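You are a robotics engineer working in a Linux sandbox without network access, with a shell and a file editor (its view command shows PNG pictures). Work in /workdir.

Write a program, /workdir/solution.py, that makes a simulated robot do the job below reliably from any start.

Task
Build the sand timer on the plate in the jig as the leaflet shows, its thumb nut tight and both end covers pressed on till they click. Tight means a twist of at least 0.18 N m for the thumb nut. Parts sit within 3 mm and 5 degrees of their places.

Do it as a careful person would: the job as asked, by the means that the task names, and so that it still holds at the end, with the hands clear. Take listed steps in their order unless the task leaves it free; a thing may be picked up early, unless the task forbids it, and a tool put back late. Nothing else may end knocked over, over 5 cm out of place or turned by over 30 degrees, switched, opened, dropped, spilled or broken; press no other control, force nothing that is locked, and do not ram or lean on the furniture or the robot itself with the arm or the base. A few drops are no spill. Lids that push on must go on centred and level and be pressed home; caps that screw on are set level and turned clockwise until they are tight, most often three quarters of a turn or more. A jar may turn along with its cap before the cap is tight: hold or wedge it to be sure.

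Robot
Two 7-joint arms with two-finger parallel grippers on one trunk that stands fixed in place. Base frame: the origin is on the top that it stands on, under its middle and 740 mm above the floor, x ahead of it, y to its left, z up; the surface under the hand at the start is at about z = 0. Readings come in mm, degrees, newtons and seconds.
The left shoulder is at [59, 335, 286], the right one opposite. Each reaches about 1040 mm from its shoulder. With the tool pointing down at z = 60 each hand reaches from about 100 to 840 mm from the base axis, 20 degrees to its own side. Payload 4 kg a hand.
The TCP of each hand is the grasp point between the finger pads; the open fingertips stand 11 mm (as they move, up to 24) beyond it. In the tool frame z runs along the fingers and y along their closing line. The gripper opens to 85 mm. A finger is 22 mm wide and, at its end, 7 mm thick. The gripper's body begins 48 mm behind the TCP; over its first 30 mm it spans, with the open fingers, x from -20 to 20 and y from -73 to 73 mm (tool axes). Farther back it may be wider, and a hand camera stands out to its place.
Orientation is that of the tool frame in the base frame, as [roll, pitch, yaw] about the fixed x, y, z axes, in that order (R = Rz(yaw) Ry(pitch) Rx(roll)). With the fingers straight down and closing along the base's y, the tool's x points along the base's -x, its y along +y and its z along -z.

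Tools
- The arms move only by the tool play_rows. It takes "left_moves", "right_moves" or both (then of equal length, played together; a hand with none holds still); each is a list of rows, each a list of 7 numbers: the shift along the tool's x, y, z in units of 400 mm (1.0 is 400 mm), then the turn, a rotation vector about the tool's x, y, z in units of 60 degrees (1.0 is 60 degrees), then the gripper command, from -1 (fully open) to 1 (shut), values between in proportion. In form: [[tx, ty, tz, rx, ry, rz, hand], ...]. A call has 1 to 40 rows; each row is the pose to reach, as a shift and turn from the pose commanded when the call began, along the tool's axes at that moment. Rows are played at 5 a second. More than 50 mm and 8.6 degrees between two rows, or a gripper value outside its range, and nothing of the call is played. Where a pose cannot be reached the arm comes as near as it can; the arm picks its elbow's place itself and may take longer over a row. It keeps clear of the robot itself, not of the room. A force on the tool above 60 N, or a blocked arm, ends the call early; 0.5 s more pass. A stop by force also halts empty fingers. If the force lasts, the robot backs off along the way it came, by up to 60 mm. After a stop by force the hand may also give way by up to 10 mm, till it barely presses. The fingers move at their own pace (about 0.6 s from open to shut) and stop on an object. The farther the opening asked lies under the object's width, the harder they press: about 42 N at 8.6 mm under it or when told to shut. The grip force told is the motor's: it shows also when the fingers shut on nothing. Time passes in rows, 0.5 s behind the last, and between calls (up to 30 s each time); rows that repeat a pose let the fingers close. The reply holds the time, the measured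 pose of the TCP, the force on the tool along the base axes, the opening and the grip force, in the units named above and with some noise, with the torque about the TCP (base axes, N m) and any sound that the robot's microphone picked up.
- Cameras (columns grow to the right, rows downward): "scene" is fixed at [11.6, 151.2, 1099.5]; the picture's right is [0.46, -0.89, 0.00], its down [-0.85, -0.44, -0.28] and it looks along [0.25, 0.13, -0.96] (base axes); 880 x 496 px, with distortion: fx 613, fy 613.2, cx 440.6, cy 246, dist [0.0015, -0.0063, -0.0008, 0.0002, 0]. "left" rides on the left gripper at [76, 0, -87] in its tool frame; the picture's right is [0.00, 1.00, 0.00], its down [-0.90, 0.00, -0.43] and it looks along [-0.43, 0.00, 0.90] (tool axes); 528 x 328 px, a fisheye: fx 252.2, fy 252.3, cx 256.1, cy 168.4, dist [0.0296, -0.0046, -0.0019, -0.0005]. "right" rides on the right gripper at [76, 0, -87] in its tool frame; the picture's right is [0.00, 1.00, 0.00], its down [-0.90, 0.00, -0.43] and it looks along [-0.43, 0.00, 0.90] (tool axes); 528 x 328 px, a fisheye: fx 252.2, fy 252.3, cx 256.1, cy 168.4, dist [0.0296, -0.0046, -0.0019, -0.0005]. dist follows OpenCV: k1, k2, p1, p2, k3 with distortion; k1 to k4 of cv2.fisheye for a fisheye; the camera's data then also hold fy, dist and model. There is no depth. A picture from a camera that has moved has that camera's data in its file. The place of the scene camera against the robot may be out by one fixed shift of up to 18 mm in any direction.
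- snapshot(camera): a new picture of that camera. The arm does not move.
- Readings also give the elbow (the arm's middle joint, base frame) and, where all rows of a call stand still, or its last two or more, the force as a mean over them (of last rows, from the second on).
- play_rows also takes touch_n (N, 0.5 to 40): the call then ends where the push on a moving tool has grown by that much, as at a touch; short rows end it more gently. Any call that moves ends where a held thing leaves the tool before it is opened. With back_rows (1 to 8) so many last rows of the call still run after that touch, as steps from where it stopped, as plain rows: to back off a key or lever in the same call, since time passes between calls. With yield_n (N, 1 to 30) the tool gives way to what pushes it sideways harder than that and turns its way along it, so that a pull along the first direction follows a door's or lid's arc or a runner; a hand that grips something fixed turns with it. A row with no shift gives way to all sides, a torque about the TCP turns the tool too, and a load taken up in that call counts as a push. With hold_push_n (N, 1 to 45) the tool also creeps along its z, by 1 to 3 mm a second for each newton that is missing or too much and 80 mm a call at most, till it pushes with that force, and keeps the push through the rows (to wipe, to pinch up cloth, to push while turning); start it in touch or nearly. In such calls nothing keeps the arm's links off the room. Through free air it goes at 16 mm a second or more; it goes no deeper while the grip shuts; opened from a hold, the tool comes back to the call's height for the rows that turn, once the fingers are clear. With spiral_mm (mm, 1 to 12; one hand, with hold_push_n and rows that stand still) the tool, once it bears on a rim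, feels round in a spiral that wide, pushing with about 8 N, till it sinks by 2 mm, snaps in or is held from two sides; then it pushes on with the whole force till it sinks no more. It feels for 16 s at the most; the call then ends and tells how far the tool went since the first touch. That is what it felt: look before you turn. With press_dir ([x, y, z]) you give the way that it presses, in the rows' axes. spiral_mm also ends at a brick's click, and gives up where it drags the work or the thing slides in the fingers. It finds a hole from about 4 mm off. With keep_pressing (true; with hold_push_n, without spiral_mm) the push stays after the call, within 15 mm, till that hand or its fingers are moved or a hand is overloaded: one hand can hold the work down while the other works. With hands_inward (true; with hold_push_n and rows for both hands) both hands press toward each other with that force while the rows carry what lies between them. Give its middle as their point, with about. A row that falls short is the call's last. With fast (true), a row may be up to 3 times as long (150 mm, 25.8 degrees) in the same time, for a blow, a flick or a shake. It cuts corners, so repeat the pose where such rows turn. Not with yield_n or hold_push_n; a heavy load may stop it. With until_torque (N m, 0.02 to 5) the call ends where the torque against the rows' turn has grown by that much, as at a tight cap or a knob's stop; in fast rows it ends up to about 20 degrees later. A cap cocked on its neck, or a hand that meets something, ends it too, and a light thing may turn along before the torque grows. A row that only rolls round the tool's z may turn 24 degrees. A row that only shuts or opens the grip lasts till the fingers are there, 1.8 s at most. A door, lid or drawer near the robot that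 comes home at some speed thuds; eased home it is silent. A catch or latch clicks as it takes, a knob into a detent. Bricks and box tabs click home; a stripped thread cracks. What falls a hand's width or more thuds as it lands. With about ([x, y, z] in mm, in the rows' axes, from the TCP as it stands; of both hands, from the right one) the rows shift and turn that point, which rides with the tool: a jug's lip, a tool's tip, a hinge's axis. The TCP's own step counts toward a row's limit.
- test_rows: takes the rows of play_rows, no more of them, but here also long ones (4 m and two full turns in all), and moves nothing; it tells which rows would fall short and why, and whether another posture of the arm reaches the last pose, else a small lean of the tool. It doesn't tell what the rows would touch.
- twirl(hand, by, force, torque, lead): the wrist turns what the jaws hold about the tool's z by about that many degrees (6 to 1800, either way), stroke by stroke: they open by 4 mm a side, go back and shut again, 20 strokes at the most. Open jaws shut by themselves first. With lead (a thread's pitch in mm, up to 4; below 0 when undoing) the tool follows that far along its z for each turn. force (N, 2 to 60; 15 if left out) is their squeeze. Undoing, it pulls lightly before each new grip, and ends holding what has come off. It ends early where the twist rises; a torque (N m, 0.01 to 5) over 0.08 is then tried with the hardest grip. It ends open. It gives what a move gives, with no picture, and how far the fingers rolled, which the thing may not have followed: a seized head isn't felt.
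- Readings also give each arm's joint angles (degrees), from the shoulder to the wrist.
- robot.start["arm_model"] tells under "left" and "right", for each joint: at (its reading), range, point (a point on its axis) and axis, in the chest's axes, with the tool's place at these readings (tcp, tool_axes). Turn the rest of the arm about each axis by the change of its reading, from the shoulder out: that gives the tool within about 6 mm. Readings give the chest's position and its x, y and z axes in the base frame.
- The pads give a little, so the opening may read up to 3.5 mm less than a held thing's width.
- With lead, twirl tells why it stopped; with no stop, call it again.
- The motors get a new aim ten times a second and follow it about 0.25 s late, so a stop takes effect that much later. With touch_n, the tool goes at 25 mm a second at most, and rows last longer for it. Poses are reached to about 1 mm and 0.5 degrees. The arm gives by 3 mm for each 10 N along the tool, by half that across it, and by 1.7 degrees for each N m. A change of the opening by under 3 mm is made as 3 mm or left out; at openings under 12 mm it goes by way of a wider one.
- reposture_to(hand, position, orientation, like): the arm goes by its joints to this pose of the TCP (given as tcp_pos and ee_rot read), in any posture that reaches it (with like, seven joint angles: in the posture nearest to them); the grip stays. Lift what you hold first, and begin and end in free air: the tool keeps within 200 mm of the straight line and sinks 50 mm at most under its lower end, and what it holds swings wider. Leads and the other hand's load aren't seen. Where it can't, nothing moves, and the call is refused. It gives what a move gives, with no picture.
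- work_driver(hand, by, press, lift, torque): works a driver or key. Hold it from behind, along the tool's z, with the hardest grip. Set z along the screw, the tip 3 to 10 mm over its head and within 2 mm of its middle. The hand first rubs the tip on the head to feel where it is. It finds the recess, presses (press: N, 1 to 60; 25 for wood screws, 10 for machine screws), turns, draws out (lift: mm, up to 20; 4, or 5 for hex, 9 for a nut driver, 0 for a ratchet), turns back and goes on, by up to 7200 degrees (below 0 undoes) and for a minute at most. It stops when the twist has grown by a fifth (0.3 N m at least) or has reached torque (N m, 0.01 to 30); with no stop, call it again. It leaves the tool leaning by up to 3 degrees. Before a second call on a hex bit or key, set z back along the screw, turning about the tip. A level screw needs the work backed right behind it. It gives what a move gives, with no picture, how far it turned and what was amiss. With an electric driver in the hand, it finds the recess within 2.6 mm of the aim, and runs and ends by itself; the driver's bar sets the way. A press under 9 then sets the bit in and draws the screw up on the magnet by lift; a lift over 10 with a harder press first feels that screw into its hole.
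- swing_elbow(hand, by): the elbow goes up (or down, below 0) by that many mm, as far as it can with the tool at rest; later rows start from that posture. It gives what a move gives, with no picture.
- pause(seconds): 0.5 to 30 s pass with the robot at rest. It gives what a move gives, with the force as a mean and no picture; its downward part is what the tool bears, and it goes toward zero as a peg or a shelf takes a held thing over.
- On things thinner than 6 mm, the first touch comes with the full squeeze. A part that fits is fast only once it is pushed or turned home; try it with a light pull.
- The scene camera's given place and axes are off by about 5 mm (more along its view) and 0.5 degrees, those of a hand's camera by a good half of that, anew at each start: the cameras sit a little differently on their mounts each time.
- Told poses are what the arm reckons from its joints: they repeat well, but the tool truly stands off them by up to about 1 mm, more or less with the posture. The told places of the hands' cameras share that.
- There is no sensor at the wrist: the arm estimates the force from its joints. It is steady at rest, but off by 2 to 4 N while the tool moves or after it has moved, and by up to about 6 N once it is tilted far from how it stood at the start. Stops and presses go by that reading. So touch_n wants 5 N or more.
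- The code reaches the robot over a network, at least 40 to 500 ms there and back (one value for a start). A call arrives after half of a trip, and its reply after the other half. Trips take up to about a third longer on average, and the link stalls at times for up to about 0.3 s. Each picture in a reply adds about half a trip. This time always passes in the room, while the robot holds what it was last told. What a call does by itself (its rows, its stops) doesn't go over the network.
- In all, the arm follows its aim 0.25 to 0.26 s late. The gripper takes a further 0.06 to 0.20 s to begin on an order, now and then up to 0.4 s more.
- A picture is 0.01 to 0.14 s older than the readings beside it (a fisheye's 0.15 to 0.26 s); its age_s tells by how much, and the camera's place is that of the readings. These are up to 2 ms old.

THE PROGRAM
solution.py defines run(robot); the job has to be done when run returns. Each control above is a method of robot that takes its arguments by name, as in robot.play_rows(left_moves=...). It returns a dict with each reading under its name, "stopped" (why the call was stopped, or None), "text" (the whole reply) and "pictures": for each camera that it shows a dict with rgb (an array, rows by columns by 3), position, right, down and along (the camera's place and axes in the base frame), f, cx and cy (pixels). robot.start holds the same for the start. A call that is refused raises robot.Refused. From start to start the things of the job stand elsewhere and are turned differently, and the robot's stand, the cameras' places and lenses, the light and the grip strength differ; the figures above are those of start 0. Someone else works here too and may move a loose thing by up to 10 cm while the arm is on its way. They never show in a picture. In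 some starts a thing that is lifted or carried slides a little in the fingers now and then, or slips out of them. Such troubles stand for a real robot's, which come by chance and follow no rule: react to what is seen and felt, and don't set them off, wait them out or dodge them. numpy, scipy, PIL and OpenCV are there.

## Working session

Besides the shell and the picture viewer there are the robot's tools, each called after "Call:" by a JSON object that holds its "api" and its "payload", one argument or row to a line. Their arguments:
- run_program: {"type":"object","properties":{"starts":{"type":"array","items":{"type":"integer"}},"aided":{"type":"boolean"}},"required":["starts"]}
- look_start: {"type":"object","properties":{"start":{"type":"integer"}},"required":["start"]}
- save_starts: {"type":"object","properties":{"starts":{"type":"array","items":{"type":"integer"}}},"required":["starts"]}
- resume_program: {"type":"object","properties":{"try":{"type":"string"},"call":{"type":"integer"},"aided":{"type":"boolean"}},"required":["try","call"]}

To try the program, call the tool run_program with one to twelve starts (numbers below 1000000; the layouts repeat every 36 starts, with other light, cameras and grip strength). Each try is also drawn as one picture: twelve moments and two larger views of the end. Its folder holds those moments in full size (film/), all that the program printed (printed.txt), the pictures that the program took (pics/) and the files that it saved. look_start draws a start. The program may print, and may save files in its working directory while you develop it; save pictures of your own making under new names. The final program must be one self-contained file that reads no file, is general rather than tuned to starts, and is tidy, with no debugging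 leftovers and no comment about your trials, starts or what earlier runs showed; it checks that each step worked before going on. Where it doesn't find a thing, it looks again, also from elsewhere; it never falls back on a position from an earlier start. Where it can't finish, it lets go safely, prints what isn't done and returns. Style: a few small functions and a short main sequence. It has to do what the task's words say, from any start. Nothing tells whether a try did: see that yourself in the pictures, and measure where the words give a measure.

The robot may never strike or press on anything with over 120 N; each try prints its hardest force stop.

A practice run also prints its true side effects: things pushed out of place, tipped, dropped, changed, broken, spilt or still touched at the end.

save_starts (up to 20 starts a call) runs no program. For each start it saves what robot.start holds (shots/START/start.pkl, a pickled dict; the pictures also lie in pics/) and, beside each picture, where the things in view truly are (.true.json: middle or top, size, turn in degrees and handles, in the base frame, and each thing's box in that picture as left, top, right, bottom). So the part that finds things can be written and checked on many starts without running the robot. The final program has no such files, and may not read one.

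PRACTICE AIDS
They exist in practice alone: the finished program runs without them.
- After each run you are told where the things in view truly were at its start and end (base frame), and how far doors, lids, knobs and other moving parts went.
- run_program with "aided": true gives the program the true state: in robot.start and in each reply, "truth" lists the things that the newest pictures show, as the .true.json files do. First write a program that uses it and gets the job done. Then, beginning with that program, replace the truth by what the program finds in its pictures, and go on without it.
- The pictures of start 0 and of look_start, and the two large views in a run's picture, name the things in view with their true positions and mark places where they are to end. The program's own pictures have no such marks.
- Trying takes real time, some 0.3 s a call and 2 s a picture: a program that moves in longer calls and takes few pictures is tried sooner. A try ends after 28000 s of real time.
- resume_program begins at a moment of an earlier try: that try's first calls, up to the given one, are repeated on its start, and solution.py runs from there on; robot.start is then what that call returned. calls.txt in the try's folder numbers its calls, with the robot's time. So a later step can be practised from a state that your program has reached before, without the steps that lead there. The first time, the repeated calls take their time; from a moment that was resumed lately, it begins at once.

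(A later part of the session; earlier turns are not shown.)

```bash
cd /workdir && sed -n 1,460p solution.py
```

```text
"""Builds the sand timer: disc, board, washer, thumb nut, glass, two covers.

Lengths are in mm and angles in degrees. A pose is a 4 x 4 matrix. A part's own
frame has its origin under its middle (the glass: on its axis), x along the timer.
"""
import contextlib
import copy
import itertools
import re

import cv2
import numpy as np
from numpy.linalg import inv, norm
from scipy.ndimage import gaussian_filter1d
from scipy.spatial.distance import cdist
from scipy.spatial.transform import Rotation


class Trouble(Exception):
    """A step did not work out."""


# ---------------------------------------------------------------- geometry

def pose(x=0, y=0, z=0, rx=0, ry=0, rz=0):
    T = np.eye(4)
    T[:3, :3] = Rotation.from_rotvec([rx, ry, rz], degrees=True).as_matrix()
    T[:3, 3] = x, y, z
    return T


def apply(T, points):
    return np.asarray(points, float) @ T[:3, :3].T + T[:3, 3]


def turn_of(T):
    return Rotation.from_matrix(T[:3, :3]).as_rotvec(degrees=True)


def yaw_of(T):
    return np.degrees(np.arctan2(T[1, 0], T[0, 0]))


def tilt_of(T):
    return np.degrees(np.arccos(np.clip(T[2, 2], -1, 1)))


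def wrap(angle):
    return (angle + 180) % 360 - 180


def unit(v):
    return v / (norm(v, axis=-1, keepdims=True) + 1e-12)


def tool(x, y, z, heading, lean=0):
    """A hand pointing down, its camera toward heading, its fingers swung that way by lean."""
    return pose(x, y, z, rz=heading) @ pose(ry=-lean) @ pose(rx=180)


def raised(T, by):
    return pose(z=by) @ T


def backed(T, by):
    """The hand's pose T, raised along the faces of its fingers."""
    up = np.cross(T[:3, 1], np.cross([0, 0, 1], T[:3, 1]))
    return pose(*up * by / max(up[2], .3)) @ T


class Solid:
    """A convex prism: its bounding planes, and points with directions along its edges."""

    def __init__(self, corners, z0, z1, spacing=4.0):
        corners = np.array(corners, float)
        sides = np.roll(corners, -1, 0) - corners
        out = unit(sides)[:, ::-1] * [1, -1]
        self.planes = np.r_[np.c_[out, 0 * out[:, 0], -(out * corners).sum(1)],
                            [[0, 0, 1, -z1], [0, 0, -1, z0]]]

        def spread(length):
            count = max(1, int(length / spacing))
            return (np.arange(count) + .5) / count
        edges = [[*(corner + s * side), z, *unit(side), 0] for corner, side in zip(corners, sides)
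                 for s in spread(norm(side)) for z in {z0, z1}]
        if len(corners) <= 4 and z1 > z0:
            edges += [[*corner, z0 + s * (z1 - z0), 0, 0, 1] for corner in corners for s in spread(z1 - z0)]
        self.edges = np.array(edges)

    def moved(self, T):
        solid = copy.copy(self)
        solid.planes = self.planes @ inv(T)
        solid.edges = np.c_[apply(T, self.edges[:, :3]), self.edges[:, 3:] @ T[:3, :3].T]
        return solid


def block(x, y, length, width, z0, z1, spacing=4.0):
    corners = [x, y] + np.array([[-1, -1], [1, -1], [1, 1], [-1, 1]]) * [length / 2, width / 2]
    return Solid(corners, z0, z1, spacing)


def rod(x, y, diameter, z0, z1):
    count = 28 if diameter > 12 else 10
    angles = np.arange(count) * 2 * np.pi / count
    radius = diameter / 2 / np.cos(np.pi / count)
    return Solid([x, y] + radius * np.c_[np.cos(angles), np.sin(angles)], z0, z1, spacing=99)


BOTH = (1, -1)
FOUR = list(itertools.product(BOTH, BOTH))
SHAPES = {
    'jig': [block(0, 0, 310, 110, 0, 12), *[block(88 * i, 0, 25, 76, 12, 31) for i in BOTH],
            *[block(88 * i, 32.3 * j, 25, 11.4, 31, 37) for i, j in FOUR],
            *[rod(146.6 * i, 46.1 * j, 8, 12.2, 12.2) for i, j in FOUR]],
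    'plate': [block(0, 0, 90, 60, 12, 24.5, 3), rod(0, 0, 6, 26, 56), *[rod(34 * i, 0, 6, 26, 26) for i in BOTH]],
    'racks': [block(-115, -135, 122, 41, 0, 4), block(173, -135, 212, 44, 0, 4),
              *[block(x, -135, 12, 37, 4, 13) for x in (-82, -148)],
              *[block(173 + 83 * i, -135, 17, 40, 4, 20) for i in BOTH]],
    'leaflet': [Solid([(-96, 0), (96, 0), (38, 265)], -210, 210, 20).moved(pose(rz=90) @ pose(rx=90))],
    'disc': [rod(0, 0, 39.8, 0, 6), rod(0, 0, 6.7, 6, 6)],
    'washer': [rod(0, 0, 23.8, 0, 3), rod(0, 0, 7, 3, 3)],
    'nut': [rod(0, 0, 25.4, 0, 11), *[rod(0, 0, 6, z, z) for z in (-.1, 11)]],
    'cover': [block(0, 0, 34, 52, 0, 15.5, 3), *[rod(0, 18 * j, 9.2, 17, 17) for j in BOTH],
              *[rod(0, 18 * j, 6, -.1, -.1) for j in BOTH], *[block(0, 9.3 * j, 28, .2, -.1, -.1) for j in BOTH]],
    'board': [block(0, 0, 280, 52, 0, 12), rod(0, 0, 6.3, 12, 12),
              *[block(123 * i, 0, 34, 52, 12, 39.5, 3) for i in BOTH],
              *[block(117.8 * i, 0, 23.2, 18.6, 39.6, 39.6, 3) for i in BOTH],
              *[rod(123 * i, 18 * j, 5.6, 39.5, 49.5) for i, j in FOUR]],
    'glass': [block(0, 0, 256, 17, -8.5, 8.5)],
    'robot': [rod(0, 0, 130, 0, 130), rod(0, 0, 60, 0, 900), *[rod(60, 330 * j, 104, 0, 340) for j in BOTH]],
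}
# How else a fallen part may lie: its turn, the turns at which it is set down again so that it tips
# toward upright, and its grips (width, headings, offsets along it, height of the fingertips).
TUMBLES = {
    'disc': [(pose(ry=90), [pose(ry=48), pose(ry=132)], [(40, [0, 180], [0], 14)])],
    'washer': [(pose(ry=90), [pose(ry=48), pose(ry=132)], [(24, [0, 180], [0], 7)])],
    'nut': [(pose(ry=90), [pose(ry=48), pose(ry=132)], [(25.5, [0, 180], [0], 7), (11, [90, 270], [0], 13)])],
    'cover': [(pose(ry=90), [pose(ry=42)], [(52, [0, 180], [0], 14), (17, [90, 270], [0], 20)]),
              (pose(rx=90), [pose(rx=42)], [(34, [90, 270], [0], 24)]),
              (pose(ry=180), [pose(ry=103), pose(ry=257)], [(52, [0, 180], [0], 3), (34, [90, 270], [0], 3)])],
    'board': [(pose(rx=90), [pose(rx=45)], [(12, [0, 180], [0, 40, -40], 32)]),
              (pose(rx=180), [pose(rx=130), pose(rx=230)], [(52, [0, 180], [0, 40, -40], 39)])],
}


def lathe(corners, redder):
    """Points (x, radius) along a turned shape, with their normals and whether it is redder than what lies round it."""
    line = np.vstack([np.linspace(a, b, int(norm(np.subtract(a, b)) * 8), False) for a, b in zip(corners, corners[1:])])
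    line = gaussian_filter1d(line, 6, axis=0, mode='nearest')
    normals = unit(np.gradient(line, axis=0))[:, ::-1] * [-1, 1]
    run = np.cumsum(1 / 32 + 10 * norm(np.gradient(normals, axis=0), axis=1))
    return np.c_[line, normals, np.full(len(line), redder)][np.searchsorted(run, np.arange(.5, run[-1]))]


TUBE_AND_SAND = np.r_[
    lathe([(-127.6, 0), (-127, 4.3), (-124, 8.5), (-21, 8.6), (-13, 6.8), (0, 2.5),
           (13, 6.8), (21, 8.6), (46, 8.6)], -1),
    lathe([(50.5, 0), (51, 3), (56, 7.8), (122, 7.8), (126.1, 4), (126.3, 0)], 1)]


def glass_outline(eye):
    """The glass's silhouette for this eye; the directions keep the redder side on one hand."""
    x, radius, axial, radial, redder = TUBE_AND_SAND.T
    toward = unit(eye * [0, 1, 1])
    cos = (radius - axial * (eye[0] - x) / radial) / norm(eye[1:])
    edges = []
    for side in BOTH:
        out = np.outer(cos, toward) + np.outer(side * np.sqrt(abs(1 - cos ** 2)), np.cross([1, 0, 0], toward))
        points, normals = np.c_[x, radius[:, None] * out[:, 1:]], np.c_[axial, radial[:, None] * out[:, 1:]]
        edges.append(np.c_[points, redder[:, None] * unit(np.cross(eye - points, normals))][abs(cos) < 1])
    return np.vstack(edges)


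def fingertip(opening):
    """How far the fingertips stand beyond the TCP."""
    return np.sqrt(57.15 ** 2 - (opening / 2 - 4.9) ** 2) - 32.2


def gripper(opening):
    """The hand's solids in the tool frame."""
    tip, pad = fingertip(opening), opening / 2
    return [*[block(0, j * (pad + 4), 22, 8, tip - 12, tip) for j in BOTH],
            *[block(0, j * (pad + 9), 24, 18, tip - 38, tip - 12, 8) for j in BOTH],
            *[block(0, j * (pad + 16), 40, 32, -48, tip - 32, 10) for j in BOTH],
            block(0, 0, 40, 146, -100, -42, 15)]


def outline_of(solids):
    return np.vstack([solid.edges for solid in solids])


def depth_in(solids, points):
    """For each point, how far it is outside the nearest solid (below 0: inside)."""
    return np.min([(points @ s.planes[:, :3].T + s.planes[:, 3]).max(-1) for s in solids], 0)


def hidden(solids, points, eye):
    """Which points the solids hide from the eye."""
    result = np.zeros(len(points), bool)
    for solid in solids:
        normals, offsets = solid.planes[:, :3], solid.planes[:, 3]
        rate = (eye - points) @ normals.T + 1e-9
        cut = -(points @ normals.T + offsets + .05) / rate
        result |= np.where(rate < 0, cut, 0).max(1) < np.where(rate > 0, cut, 1).min(1)
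    return result


class Thing:
    """Something on the bench, and where it was last seen (None: not known)."""

    def __init__(self, kind):
        self.kind, self.solids = kind, SHAPES[kind]
        self.edges = outline_of(self.solids)
        self.pose, self.searches, self.tried = None, 0, []
        self.fixed = kind in ('robot', 'leaflet', 'jig', 'plate', 'racks')
        self.round = kind in ('disc', 'washer', 'nut')

    def outline(self, eye):
        """Points and directions of the edges that an eye at this place in the thing's frame may see."""
        return glass_outline(eye) if self.kind == 'glass' else self.edges[~hidden(self.solids, self.edges[:, :3], eye)]

    def lying(self, turn):
        """The thing's pose, so turned, over the spot on which it lies."""
        middle = apply(turn, self.solids[0].edges[:, :3].mean(0))
        return pose(*-middle[:2], -apply(turn, self.edges[:, :3])[:, 2].min()) @ turn

    def tumble(self):
        """The entry of TUMBLES by which it lies; None if it is rather upright."""
        return max([None, *TUMBLES.get(self.kind, ())],
                   key=lambda entry: self.pose[2, :3] @ (entry[0][2, :3] if entry else [0, 0, 1]))

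    def gap(self, points):
        """How near the points come to this thing."""
        local = apply(inv(self.pose), points)
        low, high = self.edges[:, :3].min(0) - 80, self.edges[:, :3].max(0) + 80
        near = local[((local > low) & (local < high)).all(1)]
        return depth_in(self.solids, near).min() if len(near) else 80.


# ---------------------------------------------------------------- pictures

def hues(image):
    return -np.diff(np.log(np.maximum(image, 0) + 4), axis=-1)


class View:
    """A picture from a hand's camera, with the hand's state when it was taken."""

    def __init__(self, picture, hand):
        self.picture, self.hand, self.tool, self.opening = picture, hand, hand.pose, hand.opening
        self.image = cv2.GaussianBlur(picture['rgb'].astype(np.float32), (0, 0), .6)
        self.held = {hand.held: hand.held.pose} if hand.held else {}

    @property
    def camera(self):
        return self.tool @ self.hand.mount

    def project(self, points, camera=None):
        p = self.picture
        local = apply(inv(self.camera if camera is None else camera), points)
        angle = np.arctan2(norm(local[..., :2], axis=-1), local[..., 2])[..., None]
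        angle = angle * np.polyval([*p['dist'][::-1], 1], np.minimum(angle, 1.3) ** 2)
        return unit(local[..., :2]) * angle * [p['f'], p['fy']] + [p['cx'], p['cy']]

    def shows(self, points):
        """Which points are in the picture and not behind the fingers."""
        pixels, to_tool = self.project(points), inv(self.tool)
        inside = ((pixels > 5) & (pixels < np.array(self.image.shape[1::-1]) - 6)).all(-1)
        inside &= norm(pixels - [self.picture['cx'], self.picture['cy']], axis=-1) < .98 * self.picture['f']
        inside[inside] = ~hidden(gripper(self.opening), apply(to_tool, points[inside]),
                                 apply(to_tool, self.camera[:3, 3]))
        return inside

    def colours(self, points):
        """The picture at a grid of points."""
        return cv2.remap(self.image, np.float32(self.project(points)), None, cv2.INTER_LINEAR)

    def edges_near(self, pixels, normals, span, by_redness):
        """How far along each normal the best edge lies, and its strength. Redness is blind to glints."""
        steps = np.arange(-span - 1, span + 1.1, .5)
        grid = (pixels[:, None] + steps[:, None] * normals[:, None]).astype(np.float32)
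        profile = cv2.remap(self.image, grid[..., 0], grid[..., 1], cv2.INTER_CUBIC)
        if by_redness:
            redness = 800 * hues(profile)[..., 0]
            slope = np.maximum(0, redness[:, 2:] - redness[:, :-2])
        else:
            slope = norm(profile[:, 2:] - profile[:, :-2], axis=2)
        before, here, after, steps = slope[:, :-2], slope[:, 1:-1], slope[:, 2:], steps[2:-2]
        peaks = here * (here >= np.maximum(before, after))
        best = np.arange(len(pixels)), (peaks * np.exp(-1.4 * (steps / span) ** 2)).argmax(1)
        bend = np.minimum(before - 2 * here + after, -1e-3)
        return steps[best[1]] + np.clip(.25 * (before - after) / bend, -.3, .3)[best], peaks[best]


def visible_edges(view, thing, T, others):
    eye = view.camera[:3, 3]
    edges = thing.outline(apply(inv(T), eye))
    points = apply(T, edges[:, :3])
    keep = view.shows(points)
    for other in others:
        if other is not thing and other.pose is not None and other.kind not in ('glass', 'robot'):
            to_other = inv(view.held.get(other, other.pose))
            keep[keep] = ~hidden(other.solids, apply(to_other, points[keep]), apply(to_other, eye))
    return edges[keep]


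def fit(views, thing, guess, slack, others=(), spans=(6, 4, 3, 2, 2)):
    """Lays the thing's edges on those of the pictures, beginning at guess.

    slack is how far the pose may stray (shifts, then turns, in the thing's frame); six more
    figures free the camera on its mount as well. Returns the pose, the share of the edges
    that were found, and the camera's correction.
    """
    seen = [(view, visible_edges(view, thing, guess, others)) for view in views]
    seen = [(view, edges) for view, edges in seen if len(edges) > 8]
    slack, x = np.array(slack, float), np.zeros(len(slack))
    if not seen:
        return guess, 0., np.eye(4)

    def pixels(x, along=0.):
        return [view.project(apply(guess @ pose(*x[:6]), edges[:, :3] + along * edges[:, 3:]),
                             view.camera @ pose(*x[6:])) for view, edges in seen]
    for span in spans:
        now = pixels(x)
        normals = [unit(b - a)[:, ::-1] * [1, -1] for a, b in zip(now, pixels(x, .1))]
        offset, strength = np.hstack([view.edges_near(p, n, span, thing.kind == 'glass')
                                      for (view, _), p, n in zip(seen, now, normals)])
        now, normals = np.vstack(now), np.vstack(normals)
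        J = np.transpose([((np.vstack(pixels(x + .01 * e)) - now) * normals).sum(1) / .01 for e in np.eye(len(x))])
        step = 0 * x
        for width in (1, .5, .3, .2, .2):
            weight = np.minimum(strength / 20, 1) ** 2 / (1 + ((offset - J @ step) / (width * span)) ** 2) ** 2
            step = np.linalg.solve(J.T @ (weight[:, None] * J) + np.diag(slack ** -2),
                                   J.T @ (weight * offset) - x / slack ** 2)
        x = x + step
    found = np.minimum(strength / 6, 1) * (abs(offset - J @ step) < .8)
    return guess @ pose(*x[:6]), found.mean(), pose(*x[6:])




# ---------------------------------------------------------------- finding things

# Hue against the table's (log red/green, log green/blue), and how far it may stray.
HUES = {'green': (-.16, -.03, .05), 'brown': (.145, -.01, .045), 'brass': (.09, .45, .16), 'pink': (.27, -.15, .07),
        'paper': (-.05, -.08, .03), 'pale': (-.01, -.01, .05), 'clear': (-.09, -.08, .05)}
# What each thing shows from above (colour, patch, weight), and after what turn it looks the same.
LOOKS = {
    'jig': ([('green', SHAPES['jig'] + SHAPES['racks'], 1)], 360),
    'leaflet': ([('paper', SHAPES['leaflet'], 1)], 180),
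    'disc': ([('brown', SHAPES['disc'], 1)], 1),
    'washer': ([('brass', SHAPES['washer'], 1)], 1),
    'nut': ([('brass', SHAPES['nut'], 1)], 1),
    'cover': ([('brown', SHAPES['cover'], 1)], 180),
    'board': ([('pale', SHAPES['board'], 1)], 180),
    'glass': ([('pink', [block(88, 0, 74, 14, 0, 9)], .7), ('clear', [block(-40, 0, 172, 15, 0, 9)], .5)], 360),
}
LEAST_SCORE = {'disc': 1.1, 'washer': .55, 'nut': .7, 'cover': .95, 'board': 1.1, 'glass': .8}


def table_hue(views):
    """The hue of the bare table in front of the robot."""
    points = np.array(list(itertools.product(range(120, 560, 15), range(-250, 250, 15), [0])), float)
    colours = np.vstack([view.colours(points[None])[0, view.shows(points)] for view in views])
    return np.median(hues(colours[colours.max(1) < max(240, np.percentile(colours.max(1), 25))]), 0)


def likeness(view, colour):
    """For each pixel, how much it is of that colour (up to 1)."""
    hue = (hues(view.image) - view.hand.table_hue) * (view.image.max(-1, keepdims=True) < 248)
    *middle, spread = HUES[colour]
    like = np.exp(-.5 * (norm(np.minimum(hue, .45) - middle, axis=-1) / spread) ** 2)
    if colour in ('pale', 'brown'):
        wood, blur = np.exp(-.5 * (norm(hue, axis=-1) / .03) ** 2), 12000 / view.camera[2, 3]
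        light = np.log(view.image + 4).mean(-1)
        light -= cv2.GaussianBlur(wood * light, (0, 0), blur) / (cv2.GaussianBlur(wood, (0, 0), blur) + 1e-9)
        like *= np.clip(light / .12, -.5, 1) if colour == 'pale' else np.clip(-.3 - light / .3, 0, 1)
    return np.float32(like)


def usable(view, screens):
    """The pixels that show neither the fingers nor one of the screening things."""
    rows, columns = np.indices(view.image.shape[:2])
    mask = np.float32(np.hypot(columns - view.picture['cx'], rows - view.picture['cy']) < view.picture['f'])
    for T, solids in [(view.tool, gripper(view.opening))] + [(t.pose, t.solids) for t in screens]:
        for solid in solids:
            hull = cv2.convexHull(np.int32(view.project(apply(T, solid.edges[:, :3]))))
            cv2.fillConvexPoly(mask, hull, 0)
    return cv2.erode(mask, np.ones((7, 7)))


def level_grid(line):
    return np.dstack(np.meshgrid(line, line, [0.], indexing='ij'))


def from_above(views, colours, grid, screens):
    """The views' likeness to each colour, laid on a level grid of points."""
    total, weights = np.zeros((len(colours), *grid.shape[:2])), 1e-12
    for view in views:
        pixels, rays = np.float32(view.project(grid)), view.camera[:3, 3] - grid
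        layers = [cv2.remap(layer, pixels, None, cv2.INTER_LINEAR)
                  for layer in [usable(view, screens)] + [likeness(view, colour) for colour in colours]]
        weight = layers[0] * unit(rays)[..., 2] ** 6 * 1e5 / (rays ** 2).sum(-1)
        total, weights = total + weight * layers[1:], weights + weight
    return np.float32(total / weights)


def stencil(solids, yaw, step, reach):
    """Weights that add up what lies on the patch and take off what lies round it."""
    points = apply(pose(z=2, rz=-yaw), level_grid(np.arange(-reach, reach + 1) * step))
    depth = depth_in([s for s in solids if s.edges[:, 2].min() < 2], points)
    on, around = np.clip(.5 - depth / step, 0, 1), (depth > step) & (depth < 7 * step)
    return np.float32(on / on.sum() - around / around.sum())


def spots(views, look, middle, span, height=14, screens=()):
    """Level poses near middle at which the colours fit that look, with scores."""
    patches, period = look
    radius = norm(outline_of([s for _, solids, _ in patches for s in solids])[:, :2], axis=1).max()
    step = np.clip(radius / 45, 2, 5)
    line = np.arange(-span - radius, span + radius, step)
    grid = level_grid(line) + [*middle[:2], height]
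    maps = from_above(views, [colour for colour, _, _ in patches], grid, screens)
    yaws = np.arange(0, period, min(12, 170 * step / radius))
    scores = np.array([sum(weight * cv2.filter2D(layer, -1, stencil(solids, yaw, step, int(radius / step) + 7))
                           for layer, (_, solids, weight) in zip(maps, patches)) for yaw in yaws])
    best = scores.max(0) * (abs(grid[..., :2] - middle[:2]).max(-1) < span)
    while best.max() > .12:
        at = np.unravel_index(best.argmax(), best.shape)
        yield pose(*grid[at][:2], rz=yaws[scores[:, at[0], at[1]].argmax()]), best[at]
        best[norm(grid - grid[at], axis=-1) < max(radius * .8, 20)] = 0


def ground(things, points):
    """The height of the fixed things at these points of the table."""
    heights = np.arange(90.)
    columns = points[:, None] * [1, 1, 0] + np.outer(heights, [0, 0, 1])
    inside = [depth_in(t.solids, apply(inv(t.pose), columns)) < .01 for t in things if t.fixed]
    return (np.any(inside, 0) * heights).max(1)


def resting(part, T, things):
    """How the part would lie at T's place, on the table or on the fixed things."""
    T = pose(*T[:2, 3], rz=yaw_of(T))
    if part.kind not in ('glass', 'board'):
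        return raised(T, ground(things, apply(T, [(3 * i, 3 * j, 0) for i, j in FOUR])).max())
    xs = np.linspace(1, 125, 25)
    ahead, behind = [np.max([ground(things, apply(T, np.outer(xs, [way, 0, 0]) + [0, y, 0])) for y in (-4, 4)], 0)
                     for way in BOTH]
    slopes = (ahead[:, None] - behind) / (xs[:, None] + xs)
    levels = behind + slopes * xs
    return raised(T, levels.max() + 9 * (part.kind == 'glass')) @ pose(ry=-np.degrees(slopes.flat[levels.argmax()]))


def hole_darkness(views, T, shifts=((0, 0, 0),)):
    """How much darker than the wood the views are where the board at T, so shifted, has its hole."""
    points = apply(T, np.array(shifts)[:, None] + [(5 * i, 5 * j, 12 * (T[2, 2] > -.5)) for i, j in [(0, 0), *FOUR]])
    total, count = 0, 1e-9
    for view in views:
        shown, grey = view.shows(points).all(1), view.colours(points).mean(-1) + 1
```

```bash
cd /workdir && ls runs/033_start112/film && ls runs/033_start112/pics | tail -24 && sed -n 460,900p solution.py
```

```text
00_0s.png
01_29s.png
02_54s.png
03_79s.png
04_108s.png
05_163s.png
06_208s.png
07_259s.png
08_320s.png
09_535s.png
10_660s.png
11_777s.png
357_left.json
357_left.png
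361_left.json
361_left.png
370_left.json
370_left.png
373_left.json
373_left.png
384_left.json
384_left.png
387_left.json
387_left.png
391_left.json
391_left.png
394_left.json
394_left.png
402_left.json
402_left.png
405_left.json
405_left.png
415_left.json
415_left.png
418_left.json
418_left.png
        shown, grey = view.shows(points).all(1), view.colours(points).mean(-1) + 1
        total, count = total + shown * (1 - grey[:, 0] / np.median(grey[:, 1:], 1)), count + shown
    return total / count


def on_hole(views, T, across=(0,), upward=(0,)):
    """The board's pose T, shifted to where the views show its hole best."""
    shifts = list(itertools.product(np.arange(-60, 61, 1.5), across, upward))
    return T @ pose(*shifts[hole_darkness(views, T, shifts).argmax()])


def aslant(views, part, T):
    """Guesses at how a fallen part may lean on other things, if upright it would lie at T."""
    if part.kind != 'board':
        return [T] + [T @ pose(rz=yaw) @ part.lying(pose(ry=slant)) for slant in (30, 60) for yaw in range(0, 360, 45)]
    hole = on_hole(views, pose(*T[:2, 3], rz=yaw_of(T)), range(-20, 21, 2), range(0, 70, 4))
    return [hole @ pose(z=12, rx=roll, ry=pitch) @ face for face in (pose(z=-12), pose(rx=180))
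            for roll in range(-30, 31, 15) for pitch in range(-16, 17, 8)]


def guesses(part, views, things, *region):
    """Where the colours suggest the part: pose, colour score, and whether it may have fallen there."""
    look, screens = LOOKS[part.kind], [t for t in things if t.kind == 'leaflet']
    fallen = part.searches and part.kind != 'glass'
    for rank, (T, score) in zip(range(5), spots(views, look, *region, screens)):
        yield resting(part, T, things), score, False
        if fallen and rank < 3:
            yield from ((U, score, True) for U in aslant(views, part, resting(part, T, things)))
    for turn, _, _ in TUMBLES[part.kind] if fallen else ():
        lie = part.lying(turn)
        section = raised(lie, 2 - apply(lie, part.solids[0].edges[:, :3])[:, 2].mean())
        patch = look[0][0][0], [solid.moved(section) for solid in part.solids], 1
        for T, score in itertools.islice(spots(views, ([patch], 360), *region, screens), 3):
            T = raised(T, resting(part, T, things)[2, 3])
            yield from ((T @ pose(rz=yaw) @ lie, score, True) for yaw in (0, 180, 20, 200, -20, 160))


def candidates(part, views, things, *region):
    """Poses in the region (middle, span, height) at which the views show such a part, each with a score."""
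    def refined(T, fallen):
        slack, spans = ([6, 6, 4, 8, 8, 8], (8, 6, 4, 3, 2)) if fallen else ([6, 6, .5, .1, .1, 4], (6, 4, 3, 2))
        T, share, _ = fit(views, part, T, slack, things, spans)
        return T, share + (hole_darkness(views, T)[0] / 2 if part.kind == 'board' else 0)
    for T, colour, fallen in guesses(part, views, things, *region):
        fits = [refined(T, fallen)]
        if part.kind == 'board' and not fallen:
            fits.append(refined(resting(part, on_hole(views, fits[0][0]), things), False))
        for T, share in fits:
            if share + colour > LEAST_SCORE[part.kind]:
                yield share + colour - fallen * (.07 if part.round else .02) - tilt_of(T) / 2500, T


def taken(part, T, things):
    """Whether another thing of the part's colour is known to lie at T."""
    alike = [t for t in things if t.kind in LOOKS and t.pose is not None
             and LOOKS[t.kind][0][0][0] == LOOKS[part.kind][0][0][0]]
    return any(norm((t.pose - T)[:2, 3]) < 15 or t.gap(apply(T, part.edges[:, :3])) < -3 for t in alike)


def locate(parts, views, things, middle, span, heights=(14,)):
    """Finds the parts in the views, surest first; those that are not seen get no pose."""
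    for part in parts:
        part.pose = None
    kinds = {part.kind: part for part in sorted(parts, key=lambda part: part.searches)}
    found = [(score, kind, T) for kind, part in kinds.items() for height in heights
             for score, T in candidates(part, views, things, middle, span, height)]
    for _, kind, T in sorted(found, key=lambda item: -item[0]):
        lost = [part for part in parts if part.kind == kind and part.pose is None]
        if lost and not taken(lost[0], T, things):
            lost[0].pose = T
# ---------------------------------------------------------------- hands

UPPER_ARM, FOREARM, WRIST_TO_TCP, LINK_RADIUS = 420.8, 314.4, 309.5, 50
SHOULDER = np.array([60, 330, 286.])
SQUEEZE = 12
WRIST = outline_of([block(28, 0, 152, 110, -200, -72, 20)])[:, :3]


class Hand:
    def __init__(self, robot, side, things):
        self.robot, self.side, self.things = robot, side, things
        self.sign = 1 if side == 'left' else -1
        self.shoulder = SHOULDER * [1, self.sign, 1]
        self.jaws = 85.
        self.held = self.hold = self.table_hue = None
        self.read(robot.start)
        self.aim = self.pose
        picture, camera = robot.start['pictures'][side], np.eye(4)
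        camera[:3] = np.transpose([picture[key] for key in ('right', 'down', 'along', 'position')])
        self.mount = inv(self.pose) @ camera

    def read(self, reply):
        self.pose = pose(*reply[self.side + '_tcp_pos'])
        self.pose[:3, :3] = Rotation.from_euler('xyz', reply[self.side + '_ee_rot'], degrees=True).as_matrix()
        self.opening = reply[self.side + '_gripper_width']
        self.elbow_height = reply[self.side + '_elbow'][2]
        self.swivel, *_, self.twist = -self.sign * np.array(reply[self.side + '_joint angles'])
        if self.held:
            self.held.pose = self.pose @ self.hold
        return reply

    def rows(self, path):
        shifts = [inv(self.aim) @ T for T in path]
        return {self.side + '_moves': [[*map(float, np.r_[D[:3, 3] / 400, turn_of(D) / 60, 1 - self.jaws / 42.5])]
                                       for D in shifts]}

    def play(self, path, **options):
        """Plays the poses; the reply tells whether something stopped them."""
        for i in range(0, len(path), 20):
            reply = self.read(self.robot.play_rows(**self.rows(path[i:i + 20]), **options))
            self.aim = path[i:i + 20][-1]
            if reply['stopped'] or 'hold_push_n' in options or norm((self.aim - self.pose)[:3, 3]) > 5:
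                self.aim = self.pose
                break
        if self.held and self.opening < self.jaws + SQUEEZE - 4:
            self.held = None
            raise Trouble('it slipped out of the fingers')
        return reply

    def line(self, goal, step=30):
        shift, turn = goal[:3, 3] - self.aim[:3, 3], turn_of(inv(self.aim) @ goal)
        count = int(max(norm(shift) / step, norm(turn) / 6)) + 1
        return [pose(*shift * t) @ self.aim @ pose(0, 0, 0, *turn * t) for t in np.arange(1, count + 1) / count]

    def settle(self, goal):
        """Goes straight to goal and takes out what error the readings show."""
        self.play(self.line(goal))
        for _ in range(3):
            error = inv(self.pose) @ goal
            if norm(error[:3, 3]) < .35 and norm(turn_of(error)) < .25:
                break
            self.play(self.line(self.aim @ error))

    def lower(self, height, way=raised):
        """Goes down gently, to that height or to a touch."""
        self.play(self.line(way(self.aim, height - self.pose[2, 3]), 3), touch_n=6)

    def push(self, force, **options):
        """Pushes straight down with that force."""
        return self.play([self.aim] * 6, hold_push_n=force, press_dir=(-self.aim[2, :3]).tolist(), **options)

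    def lift(self, by):
        self.play(self.line(raised(self.aim, by), 15))

    def grip(self, opening):
        self.jaws = float(np.clip(opening, 0, 85))
        self.play([self.aim] * 2)

    def look(self):
        self.read(self.robot.pause(seconds=.5))
        return View(self.robot.snapshot(camera=self.side)['pictures'][self.side], self)

    def arm(self, T):
        """Elbow and wrist with the elbow up, and how strained that is (1 or more: out of reach)."""
        wrist = T[:3, 3] - WRIST_TO_TCP * T[:3, 2]
        way, span = unit(wrist - self.shoulder), norm(wrist - self.shoulder)
        along = np.clip((UPPER_ARM ** 2 - FOREARM ** 2 + span ** 2) / (2 * span), -UPPER_ARM, UPPER_ARM)
        across = unit(np.cross(way, [0, 0, 1]))
        elbow = self.shoulder + along * way + np.sqrt(UPPER_ARM ** 2 - along ** 2) * np.cross(across, way)
        forearm = unit(wrist - elbow)
        bend = np.degrees(np.arccos(np.clip(forearm @ T[:3, 2], -1, 1)))
        roll = np.degrees(np.arctan2(across @ T[:3, 2], np.cross(forearm, across) @ T[:3, 2]))
        twist = np.degrees(np.arctan2(forearm @ T[:3, 1], forearm @ T[:3, 0]))
        to_post = min(norm(point[:2] - self.shoulder[:2] * [1, -1]) for point in (wrist, wrist + 130 * T[:3, 2]))
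        strain = max(abs(span - 493) / 233, abs(bend - 62) / 50, abs(roll) / 85, abs(twist) / 155,
                     abs(self.polar(T)[3]) / 155, 124 / to_post)
        return elbow, wrist, strain

    def links(self, T):
        """Points along the arm."""
        joints = [self.shoulder, *self.arm(T)[:2], apply(T, [0, 0, -120])]
        return np.vstack([np.linspace(a, b, 10) for a, b in zip(joints, joints[1:])])

    def polar(self, T):
        """Distance and bearing from the shoulder, height, and heading against that bearing."""
        x, y, _ = T[:3, 3] - self.shoulder
        bearing = np.degrees(np.arctan2(y, x))
        return np.array([np.hypot(x, y), bearing, T[2, 3], wrap(np.degrees(np.arctan2(T[0, 1], -T[1, 1])) - bearing)])

    def sweep(self, A, B, coarseness=1.):
        """Poses from A to B round the shoulder, turning the way that the wrist allows."""
        a, b = self.polar(A), self.polar(B)
        for end in a, b:
            if abs(end[3]) > 160 or abs(self.twist) > 160 and abs(wrap(end[3] - self.polar(self.aim)[3])) < 20:
                end[3] += 360 * round((self.twist - end[3]) / 360)
        base = pose(rz=-a[1] - a[3]) @ A
        rest, d = turn_of(inv(base) @ pose(rz=-b[1] - b[3]) @ B), b - a
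        length = np.hypot(norm(d[[0, 2]]), np.radians(d[1]) * max(a[0], b[0]))
        count = int(max(length / (25 if self.held else 45), (abs(d[1] + d[3]) + norm(rest)) / 8) / coarseness) + 1
        path = []
        for t in np.arange(1, count + 1) / count:
            radius, bearing, z, twist = a + t * d
            path.append(pose(rz=bearing + twist) @ base @ pose(0, 0, 0, *rest * t))
            path[-1][:3, 3] = apply(pose(*self.shoulder[:2], z, rz=bearing), [radius, 0, 0])
        return path

    def body(self, opening, load=None, hold=None):
        """Points on the hand and on its load, in the tool frame."""
        points = [outline_of(gripper(opening))[:, :3], WRIST]
        return np.vstack(points + ([apply(hold, load.edges[::2, :3])] if load else []))

    def gaps(self, path, body, skip=None):
        """How near the body and the arm come to each thing along the path."""
        points = np.vstack([apply(T, body) for T in path])
        gaps = {t: t.gap(points) for t in self.things if t.pose is not None and t is not skip}
        links = np.vstack([self.links(T) for T in path])
        return {t: min(gap, t.gap(links) - LINK_RADIUS) if t.kind == 'leaflet' else gap for t, gap in gaps.items()}

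    def room_at(self, T):
        """The smallest gap to other things with the hand, as it is, at T."""
        return min(self.gaps([T], self.body(self.jaws, self.held, self.hold), self.held).values())

    def fits(self, T):
        return self.arm(T)[2] < 1 and self.room_at(T) > 20

    def drawn_in(self, T, radius):
        """An upright pose high up, on the way from the shoulder to T."""
        _, bearing, _, twist = self.polar(T)
        return pose(*self.shoulder[:2], rz=bearing) @ tool(radius, 0, 340, twist)

    def detour(self, A, B, outward):
        """Waypoints from A to B that bend away from the shoulder by so much."""
        path = self.sweep(A, B)
        middle = path[(len(path) - 1) // 2]
        shift = pose(*unit((middle[:3, 3] - self.shoulder) * [1, 1, 0]) * outward)
        return [A, shift @ middle, B] if outward else [A, B]

    def route(self, goal):
        """Waypoints that lead up, over at the lowest clear height (else drawn in), and down to goal."""
        ends, body = (self.aim, goal), self.body(self.jaws, self.held, self.hold)
        at_ends = self.gaps(ends, body, self.held)
        strain = max(1, *[self.arm(T)[2] + .3 * (self.arm(T)[2] > 1) for T in ends])
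        distance = norm((self.aim - goal)[:2, 3])
        least = 0 if distance < 100 else 65 if self.held or distance < 300 else 110
        margin = 25 if self.held and self.held.kind in ('glass', 'board') else 12
        levels = [height for height in (0, 65, 85, 110, 160, 230, 300) if height >= least]
        bends = (0, -70, 70, -140) if self.held and least else (0,)

        def above(T, height):
            return raised(T, max(0, height - apply(T, body)[:, 2].min()))

        def free(A, B):
            path = self.sweep(A, B, .4)
            return (all(self.arm(T)[2] < strain for T in path)
                    and all(gap > min(margin, at_ends[t] - 4) for t, gap in self.gaps(path, body, self.held).items()))
        for *heights, bend in sorted(itertools.product(levels, levels, bends), key=lambda o: o[0] + o[1] + abs(o[2])):
            way = self.detour(*map(above, ends, heights), bend)
            if all(map(free, way, way[1:])):
                return [*way, goal]
        for radius in 480, 380:
            inner = [self.drawn_in(T, radius) for T in ends]
            A, B = [next((above(T, h) for h in (110, 160, 65, 0) if free(U, above(T, h))), None)
                    for T, U in zip(ends, inner)]
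            if A is not None and B is not None and free(*inner):
                return [A, *inner, B, goal]
        raise Trouble('there is no clear way for the hand')

    def path(self, waypoints):
        pairs = zip([self.aim, *waypoints], waypoints)
        return [T for A, B in pairs if not np.allclose(A, B) for T in self.sweep(A, B)] or [self.aim]

    def unwind(self):
        """Brings an arm whose shoulder has wound round back to its usual posture, high up in free air."""
        T = self.drawn_in(self.aim, 380)
        self.play(self.path(self.route(T)))
        _, bearing, _, twist = self.polar(T)
        with contextlib.suppress(self.robot.Refused):
            self.read(self.robot.reposture_to(
                hand=self.side, position=T[:3, 3].tolist(),
                orientation=Rotation.from_matrix(T[:3, :3]).as_euler('xyz', degrees=True).tolist(),
                like=[-self.sign * float(bearing), 10, 0, 90, 0, 80, -self.sign * float(twist)]))
            self.aim = self.pose

    def travel(self, goal):
        for _ in range(3):
            if abs(self.swivel - self.polar(self.aim)[1]) > 120:
                self.unwind()
            stopped = self.play(self.path(self.route(goal)))['stopped']
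            droop = self.arm(self.aim)[0][2] - self.elbow_height
            if droop > 15:
                self.read(self.robot.swing_elbow(hand=self.side, by=float(min(droop, 400))))
            if norm((self.pose - goal)[:3, 3]) < 5 and norm(turn_of(inv(self.pose) @ goal)) < 2:
                return
            if self.room_at(pose(20) @ self.aim) > 3:
                self.play(self.line(pose(20) @ self.aim))
        raise Trouble(f'the hand did not arrive ({stopped})')

    def look_from(self, T):
        self.travel(T)
        return self.look()

    def look_twice(self, T):
        """A picture from beside T, then one from T, so that heights can be told."""
        near = np.copysign(1, (inv(T) @ self.aim)[1, 3])
        beside = [raised(T, rise) @ pose(y=shift * side * near)
                  for shift in (65, 35, 0) for rise in (10, 35, 70) for side in BOTH]
        return [self.look_from(next((U for U in beside if self.fits(U)), T)), self.look_from(T)]

    def viewpoint(self, target, distance, twist):
        """A pose from which the camera sees the target; None if there is none."""
        bearing = self.polar(pose(*target))[1]
        poses = [pose(*target, rz=bearing) @ pose(ry=-lean) @ tool(0, 0, distance + more, twist)
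                 for more in (0, 60, 150) for lean in (0, 15, -15, 30, 45)]
        return next((T for T in poses if self.fits(T)), None)

    def park(self):
        rest = tool(190, 687 * self.sign, 340, 70 * self.sign)
        if norm((self.pose - rest)[:3, 3]) > 20:
            self.travel(rest)


# ---------------------------------------------------------------- planning

ANY_WAY = range(0, 360, 15)
NUT_WIDTH = 25.5
# For each part: width, headings, offsets along the part, height of the fingertips.
GRIPS = {
    'disc': [(40, ANY_WAY, [0], 1)],
    'washer': [(24, ANY_WAY, [0], -1.5), (24, ANY_WAY, [0], 1)],
    'nut': [(NUT_WIDTH, ANY_WAY, [0], 2.5)],
    'board': [(52, [0, 180], [0, 30, -30, 55, -55], 2.5)],
    'glass': [(18, [0, 180], [36, -36, 50, -50, 68, -68, 85, -85], -6)],
    'cover': [(52, [0, 180], [0], 3), (34, [90, 270], [0], 3)],
}
# These only serve to bring a fallen part to a better place.
MAKESHIFT_GRIPS = {'board': [(52, [0, 180], [80, -80], 2.5), (52, [0, 180], [123, -123], 20)]}
LEANS = (0, 12, -12, 24, -24, 36, -36, 48)
SPARE = 9
HOVER = 45
LOWEST_WRIST = 170
PRESS_OPENING = 14
TIGHT = .28


def reaching(offset, heading, lean, tips, width):
    """The hand's pose in a part's frame, with its lowest fingertip at the height tips."""
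    sin, cos = np.sin(np.radians(lean)), np.cos(np.radians(lean))
    tip = tool(11 * cos * np.clip(lean / 30, -1, 1), 0, tips + 11 * abs(sin), 0, lean)
    return pose(rz=heading) @ pose(offset) @ tip @ pose(z=-fingertip(width))


def grasps(part, aside):
    """Ways to hold the part: the hand's pose in the part's frame, the width, and a cost that grows with each try."""
    frame, grips = np.eye(4), GRIPS[part.kind] + aside * MAKESHIFT_GRIPS.get(part.kind, [])
    if part.tumble():
        turn, _, grips = part.tumble()
        frame, grips = inv(part.lying(turn)), aside * grips
    for width, headings, offsets, tips in grips:
        offsets = offsets + [7, -7] * (aside and offsets == [0])
        for heading, offset, lean in itertools.product(headings, offsets, LEANS):
            grasp = frame @ reaching(offset, heading, lean, tips, width)
            cost = abs(lean) / 6 + abs(offset) / 20 + 2 * tips + (part.kind == 'glass' and (offset < 0 or heading != 0))
            changes = [part.pose @ grasp - T for T in part.tried]
            tries = sum(norm(change[:3, 3]) < 25 and norm(change[:3, 1]) < .75 for change in changes)
            yield grasp, width, cost + tries ** 3


def strain(hand, T):
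    return max(hand.arm(raised(T, z))[2] for z in (0, HOVER + 20))


def effort(hand, T):
    """How awkward it is for the hand to work at T; infinite where it cannot."""
    value = strain(hand, T)
    return 3 * value ** 3 + (hand.polar(T)[3] / 140) ** 2 if value < 1 else np.inf


def room(hand, T, width, part):
    """The smallest gap to other things as the open hand comes down to T; below 0 if it would meet the table."""
    lowest = min(apply(T, hand.body(width))[:, 2].min(), hand.arm(T)[1][2] - LOWEST_WRIST)
    if lowest < -.5:
        return lowest
    gaps = hand.gaps([backed(T, z) for z in (0, 5, 11, 18, 26, 35, HOVER)], hand.body(width + SPARE), part)
    return min(gap - 8 * (thing.kind == 'leaflet') for thing, gap in gaps.items())


def covered(part, things):
    """Whether the board or a loose part is over this one."""
    inner = part.edges[:, :3] - 4 * np.sign(part.edges[:, :3]) * [1, 1, 0]
    above = np.vstack([apply(raised(part.pose, z), inner) for z in (10, 20)])
    return any(t.gap(above) < -2 for t in things
               if t is not part and t.pose is not None and (t.kind == 'board' or not t.fixed))


def best_plan(hands, part, goals, aside=False):
    """The best way to take the part and bring it to one of the goals: hand, grasp, width, goal; or None."""
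    if covered(part, hands[0].things):
        return None
    ways = [(cost + effort(hand, part.pose @ grasp), hand, grasp, width)
            for hand, (grasp, width, cost) in itertools.product(hands, grasps(part, aside))]
    least, best = np.inf, None
    for cost, hand, grasp, width in sorted(ways, key=lambda way: way[0]):
        if cost >= least:
            break
        gap = room(hand, part.pose @ grasp, width, part)
        if gap < .5:
            continue
        costs = [cost + max(0, 6 - gap) + effort(hand, goal @ grasp) for goal in goals]
        for i in np.argsort(costs)[:8]:
            if costs[i] < least and room(hand, goals[i] @ grasp, width, part) > -2.5:
                least, best = costs[i], (hand, grasp, width, goals[i])
    return best


def in_the_way(hands, loose, part, goals):
    """A loose part that can be taken and without which there would be a plan; or None."""
    for other in loose:
        if other is not part and other.pose is not None and other.gap(apply(part.pose, part.edges[:, :3])) < 60:
            was, other.pose = other.pose, None
            plan, other.pose = best_plan(hands, part, goals), was
            if plan and best_plan(hands, other, [was], aside=True):
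                return other
    return None


def free_places(things, part, turns, suits=lambda: True, clearance=25):
    """Some free places on the table near the jig at which the part, set down at one of the turns, suits."""
    jig, was = next(t for t in things if t.kind == 'jig').pose, part.pose
    lies, step = [part.lying(turn) for turn in turns], 90 if part.round and not part.tumble() else 30
    places = [jig @ pose(x, y, rz=yaw) @ lie for x in range(-390, 391, 30) for y in range(-230, 71, 30)
              for yaw in range(0, 360, step) for lie in lies]
    others, found = [t for t in things if t is not part and t.pose is not None], []
    for T in sorted(places, key=lambda T: norm((T - jig)[:2, 3]) + norm((T - was)[:2, 3]) / 2):
        part.pose, points = T, apply(T, part.edges[::3, :3])
        if (len(found) < 24 * len(lies) and T[0, 3] > 130 and 260 < norm(abs(T[:2, 3]) - SHOULDER[:2]) < 700
                and all(t.gap(points) > clearance for t in others) and suits()):
            found.append(T)
    part.pose = was
    return found


def better_places(hands, part, seats):
    """Lists of places for a part that can't stay: tipped toward upright if it has tumbled, else as it lies."""
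    things, tumble = hands[0].things, part.tumble()
    if tumble:
        for turns, clearance in itertools.product((tumble[1], tumble[:1]), (70, 25)):
            yield free_places(things, part, turns, clearance=clearance)
    else:
        yield free_places(things, part, [np.eye(4)], lambda: not seats or best_plan(hands, part, seats))
```

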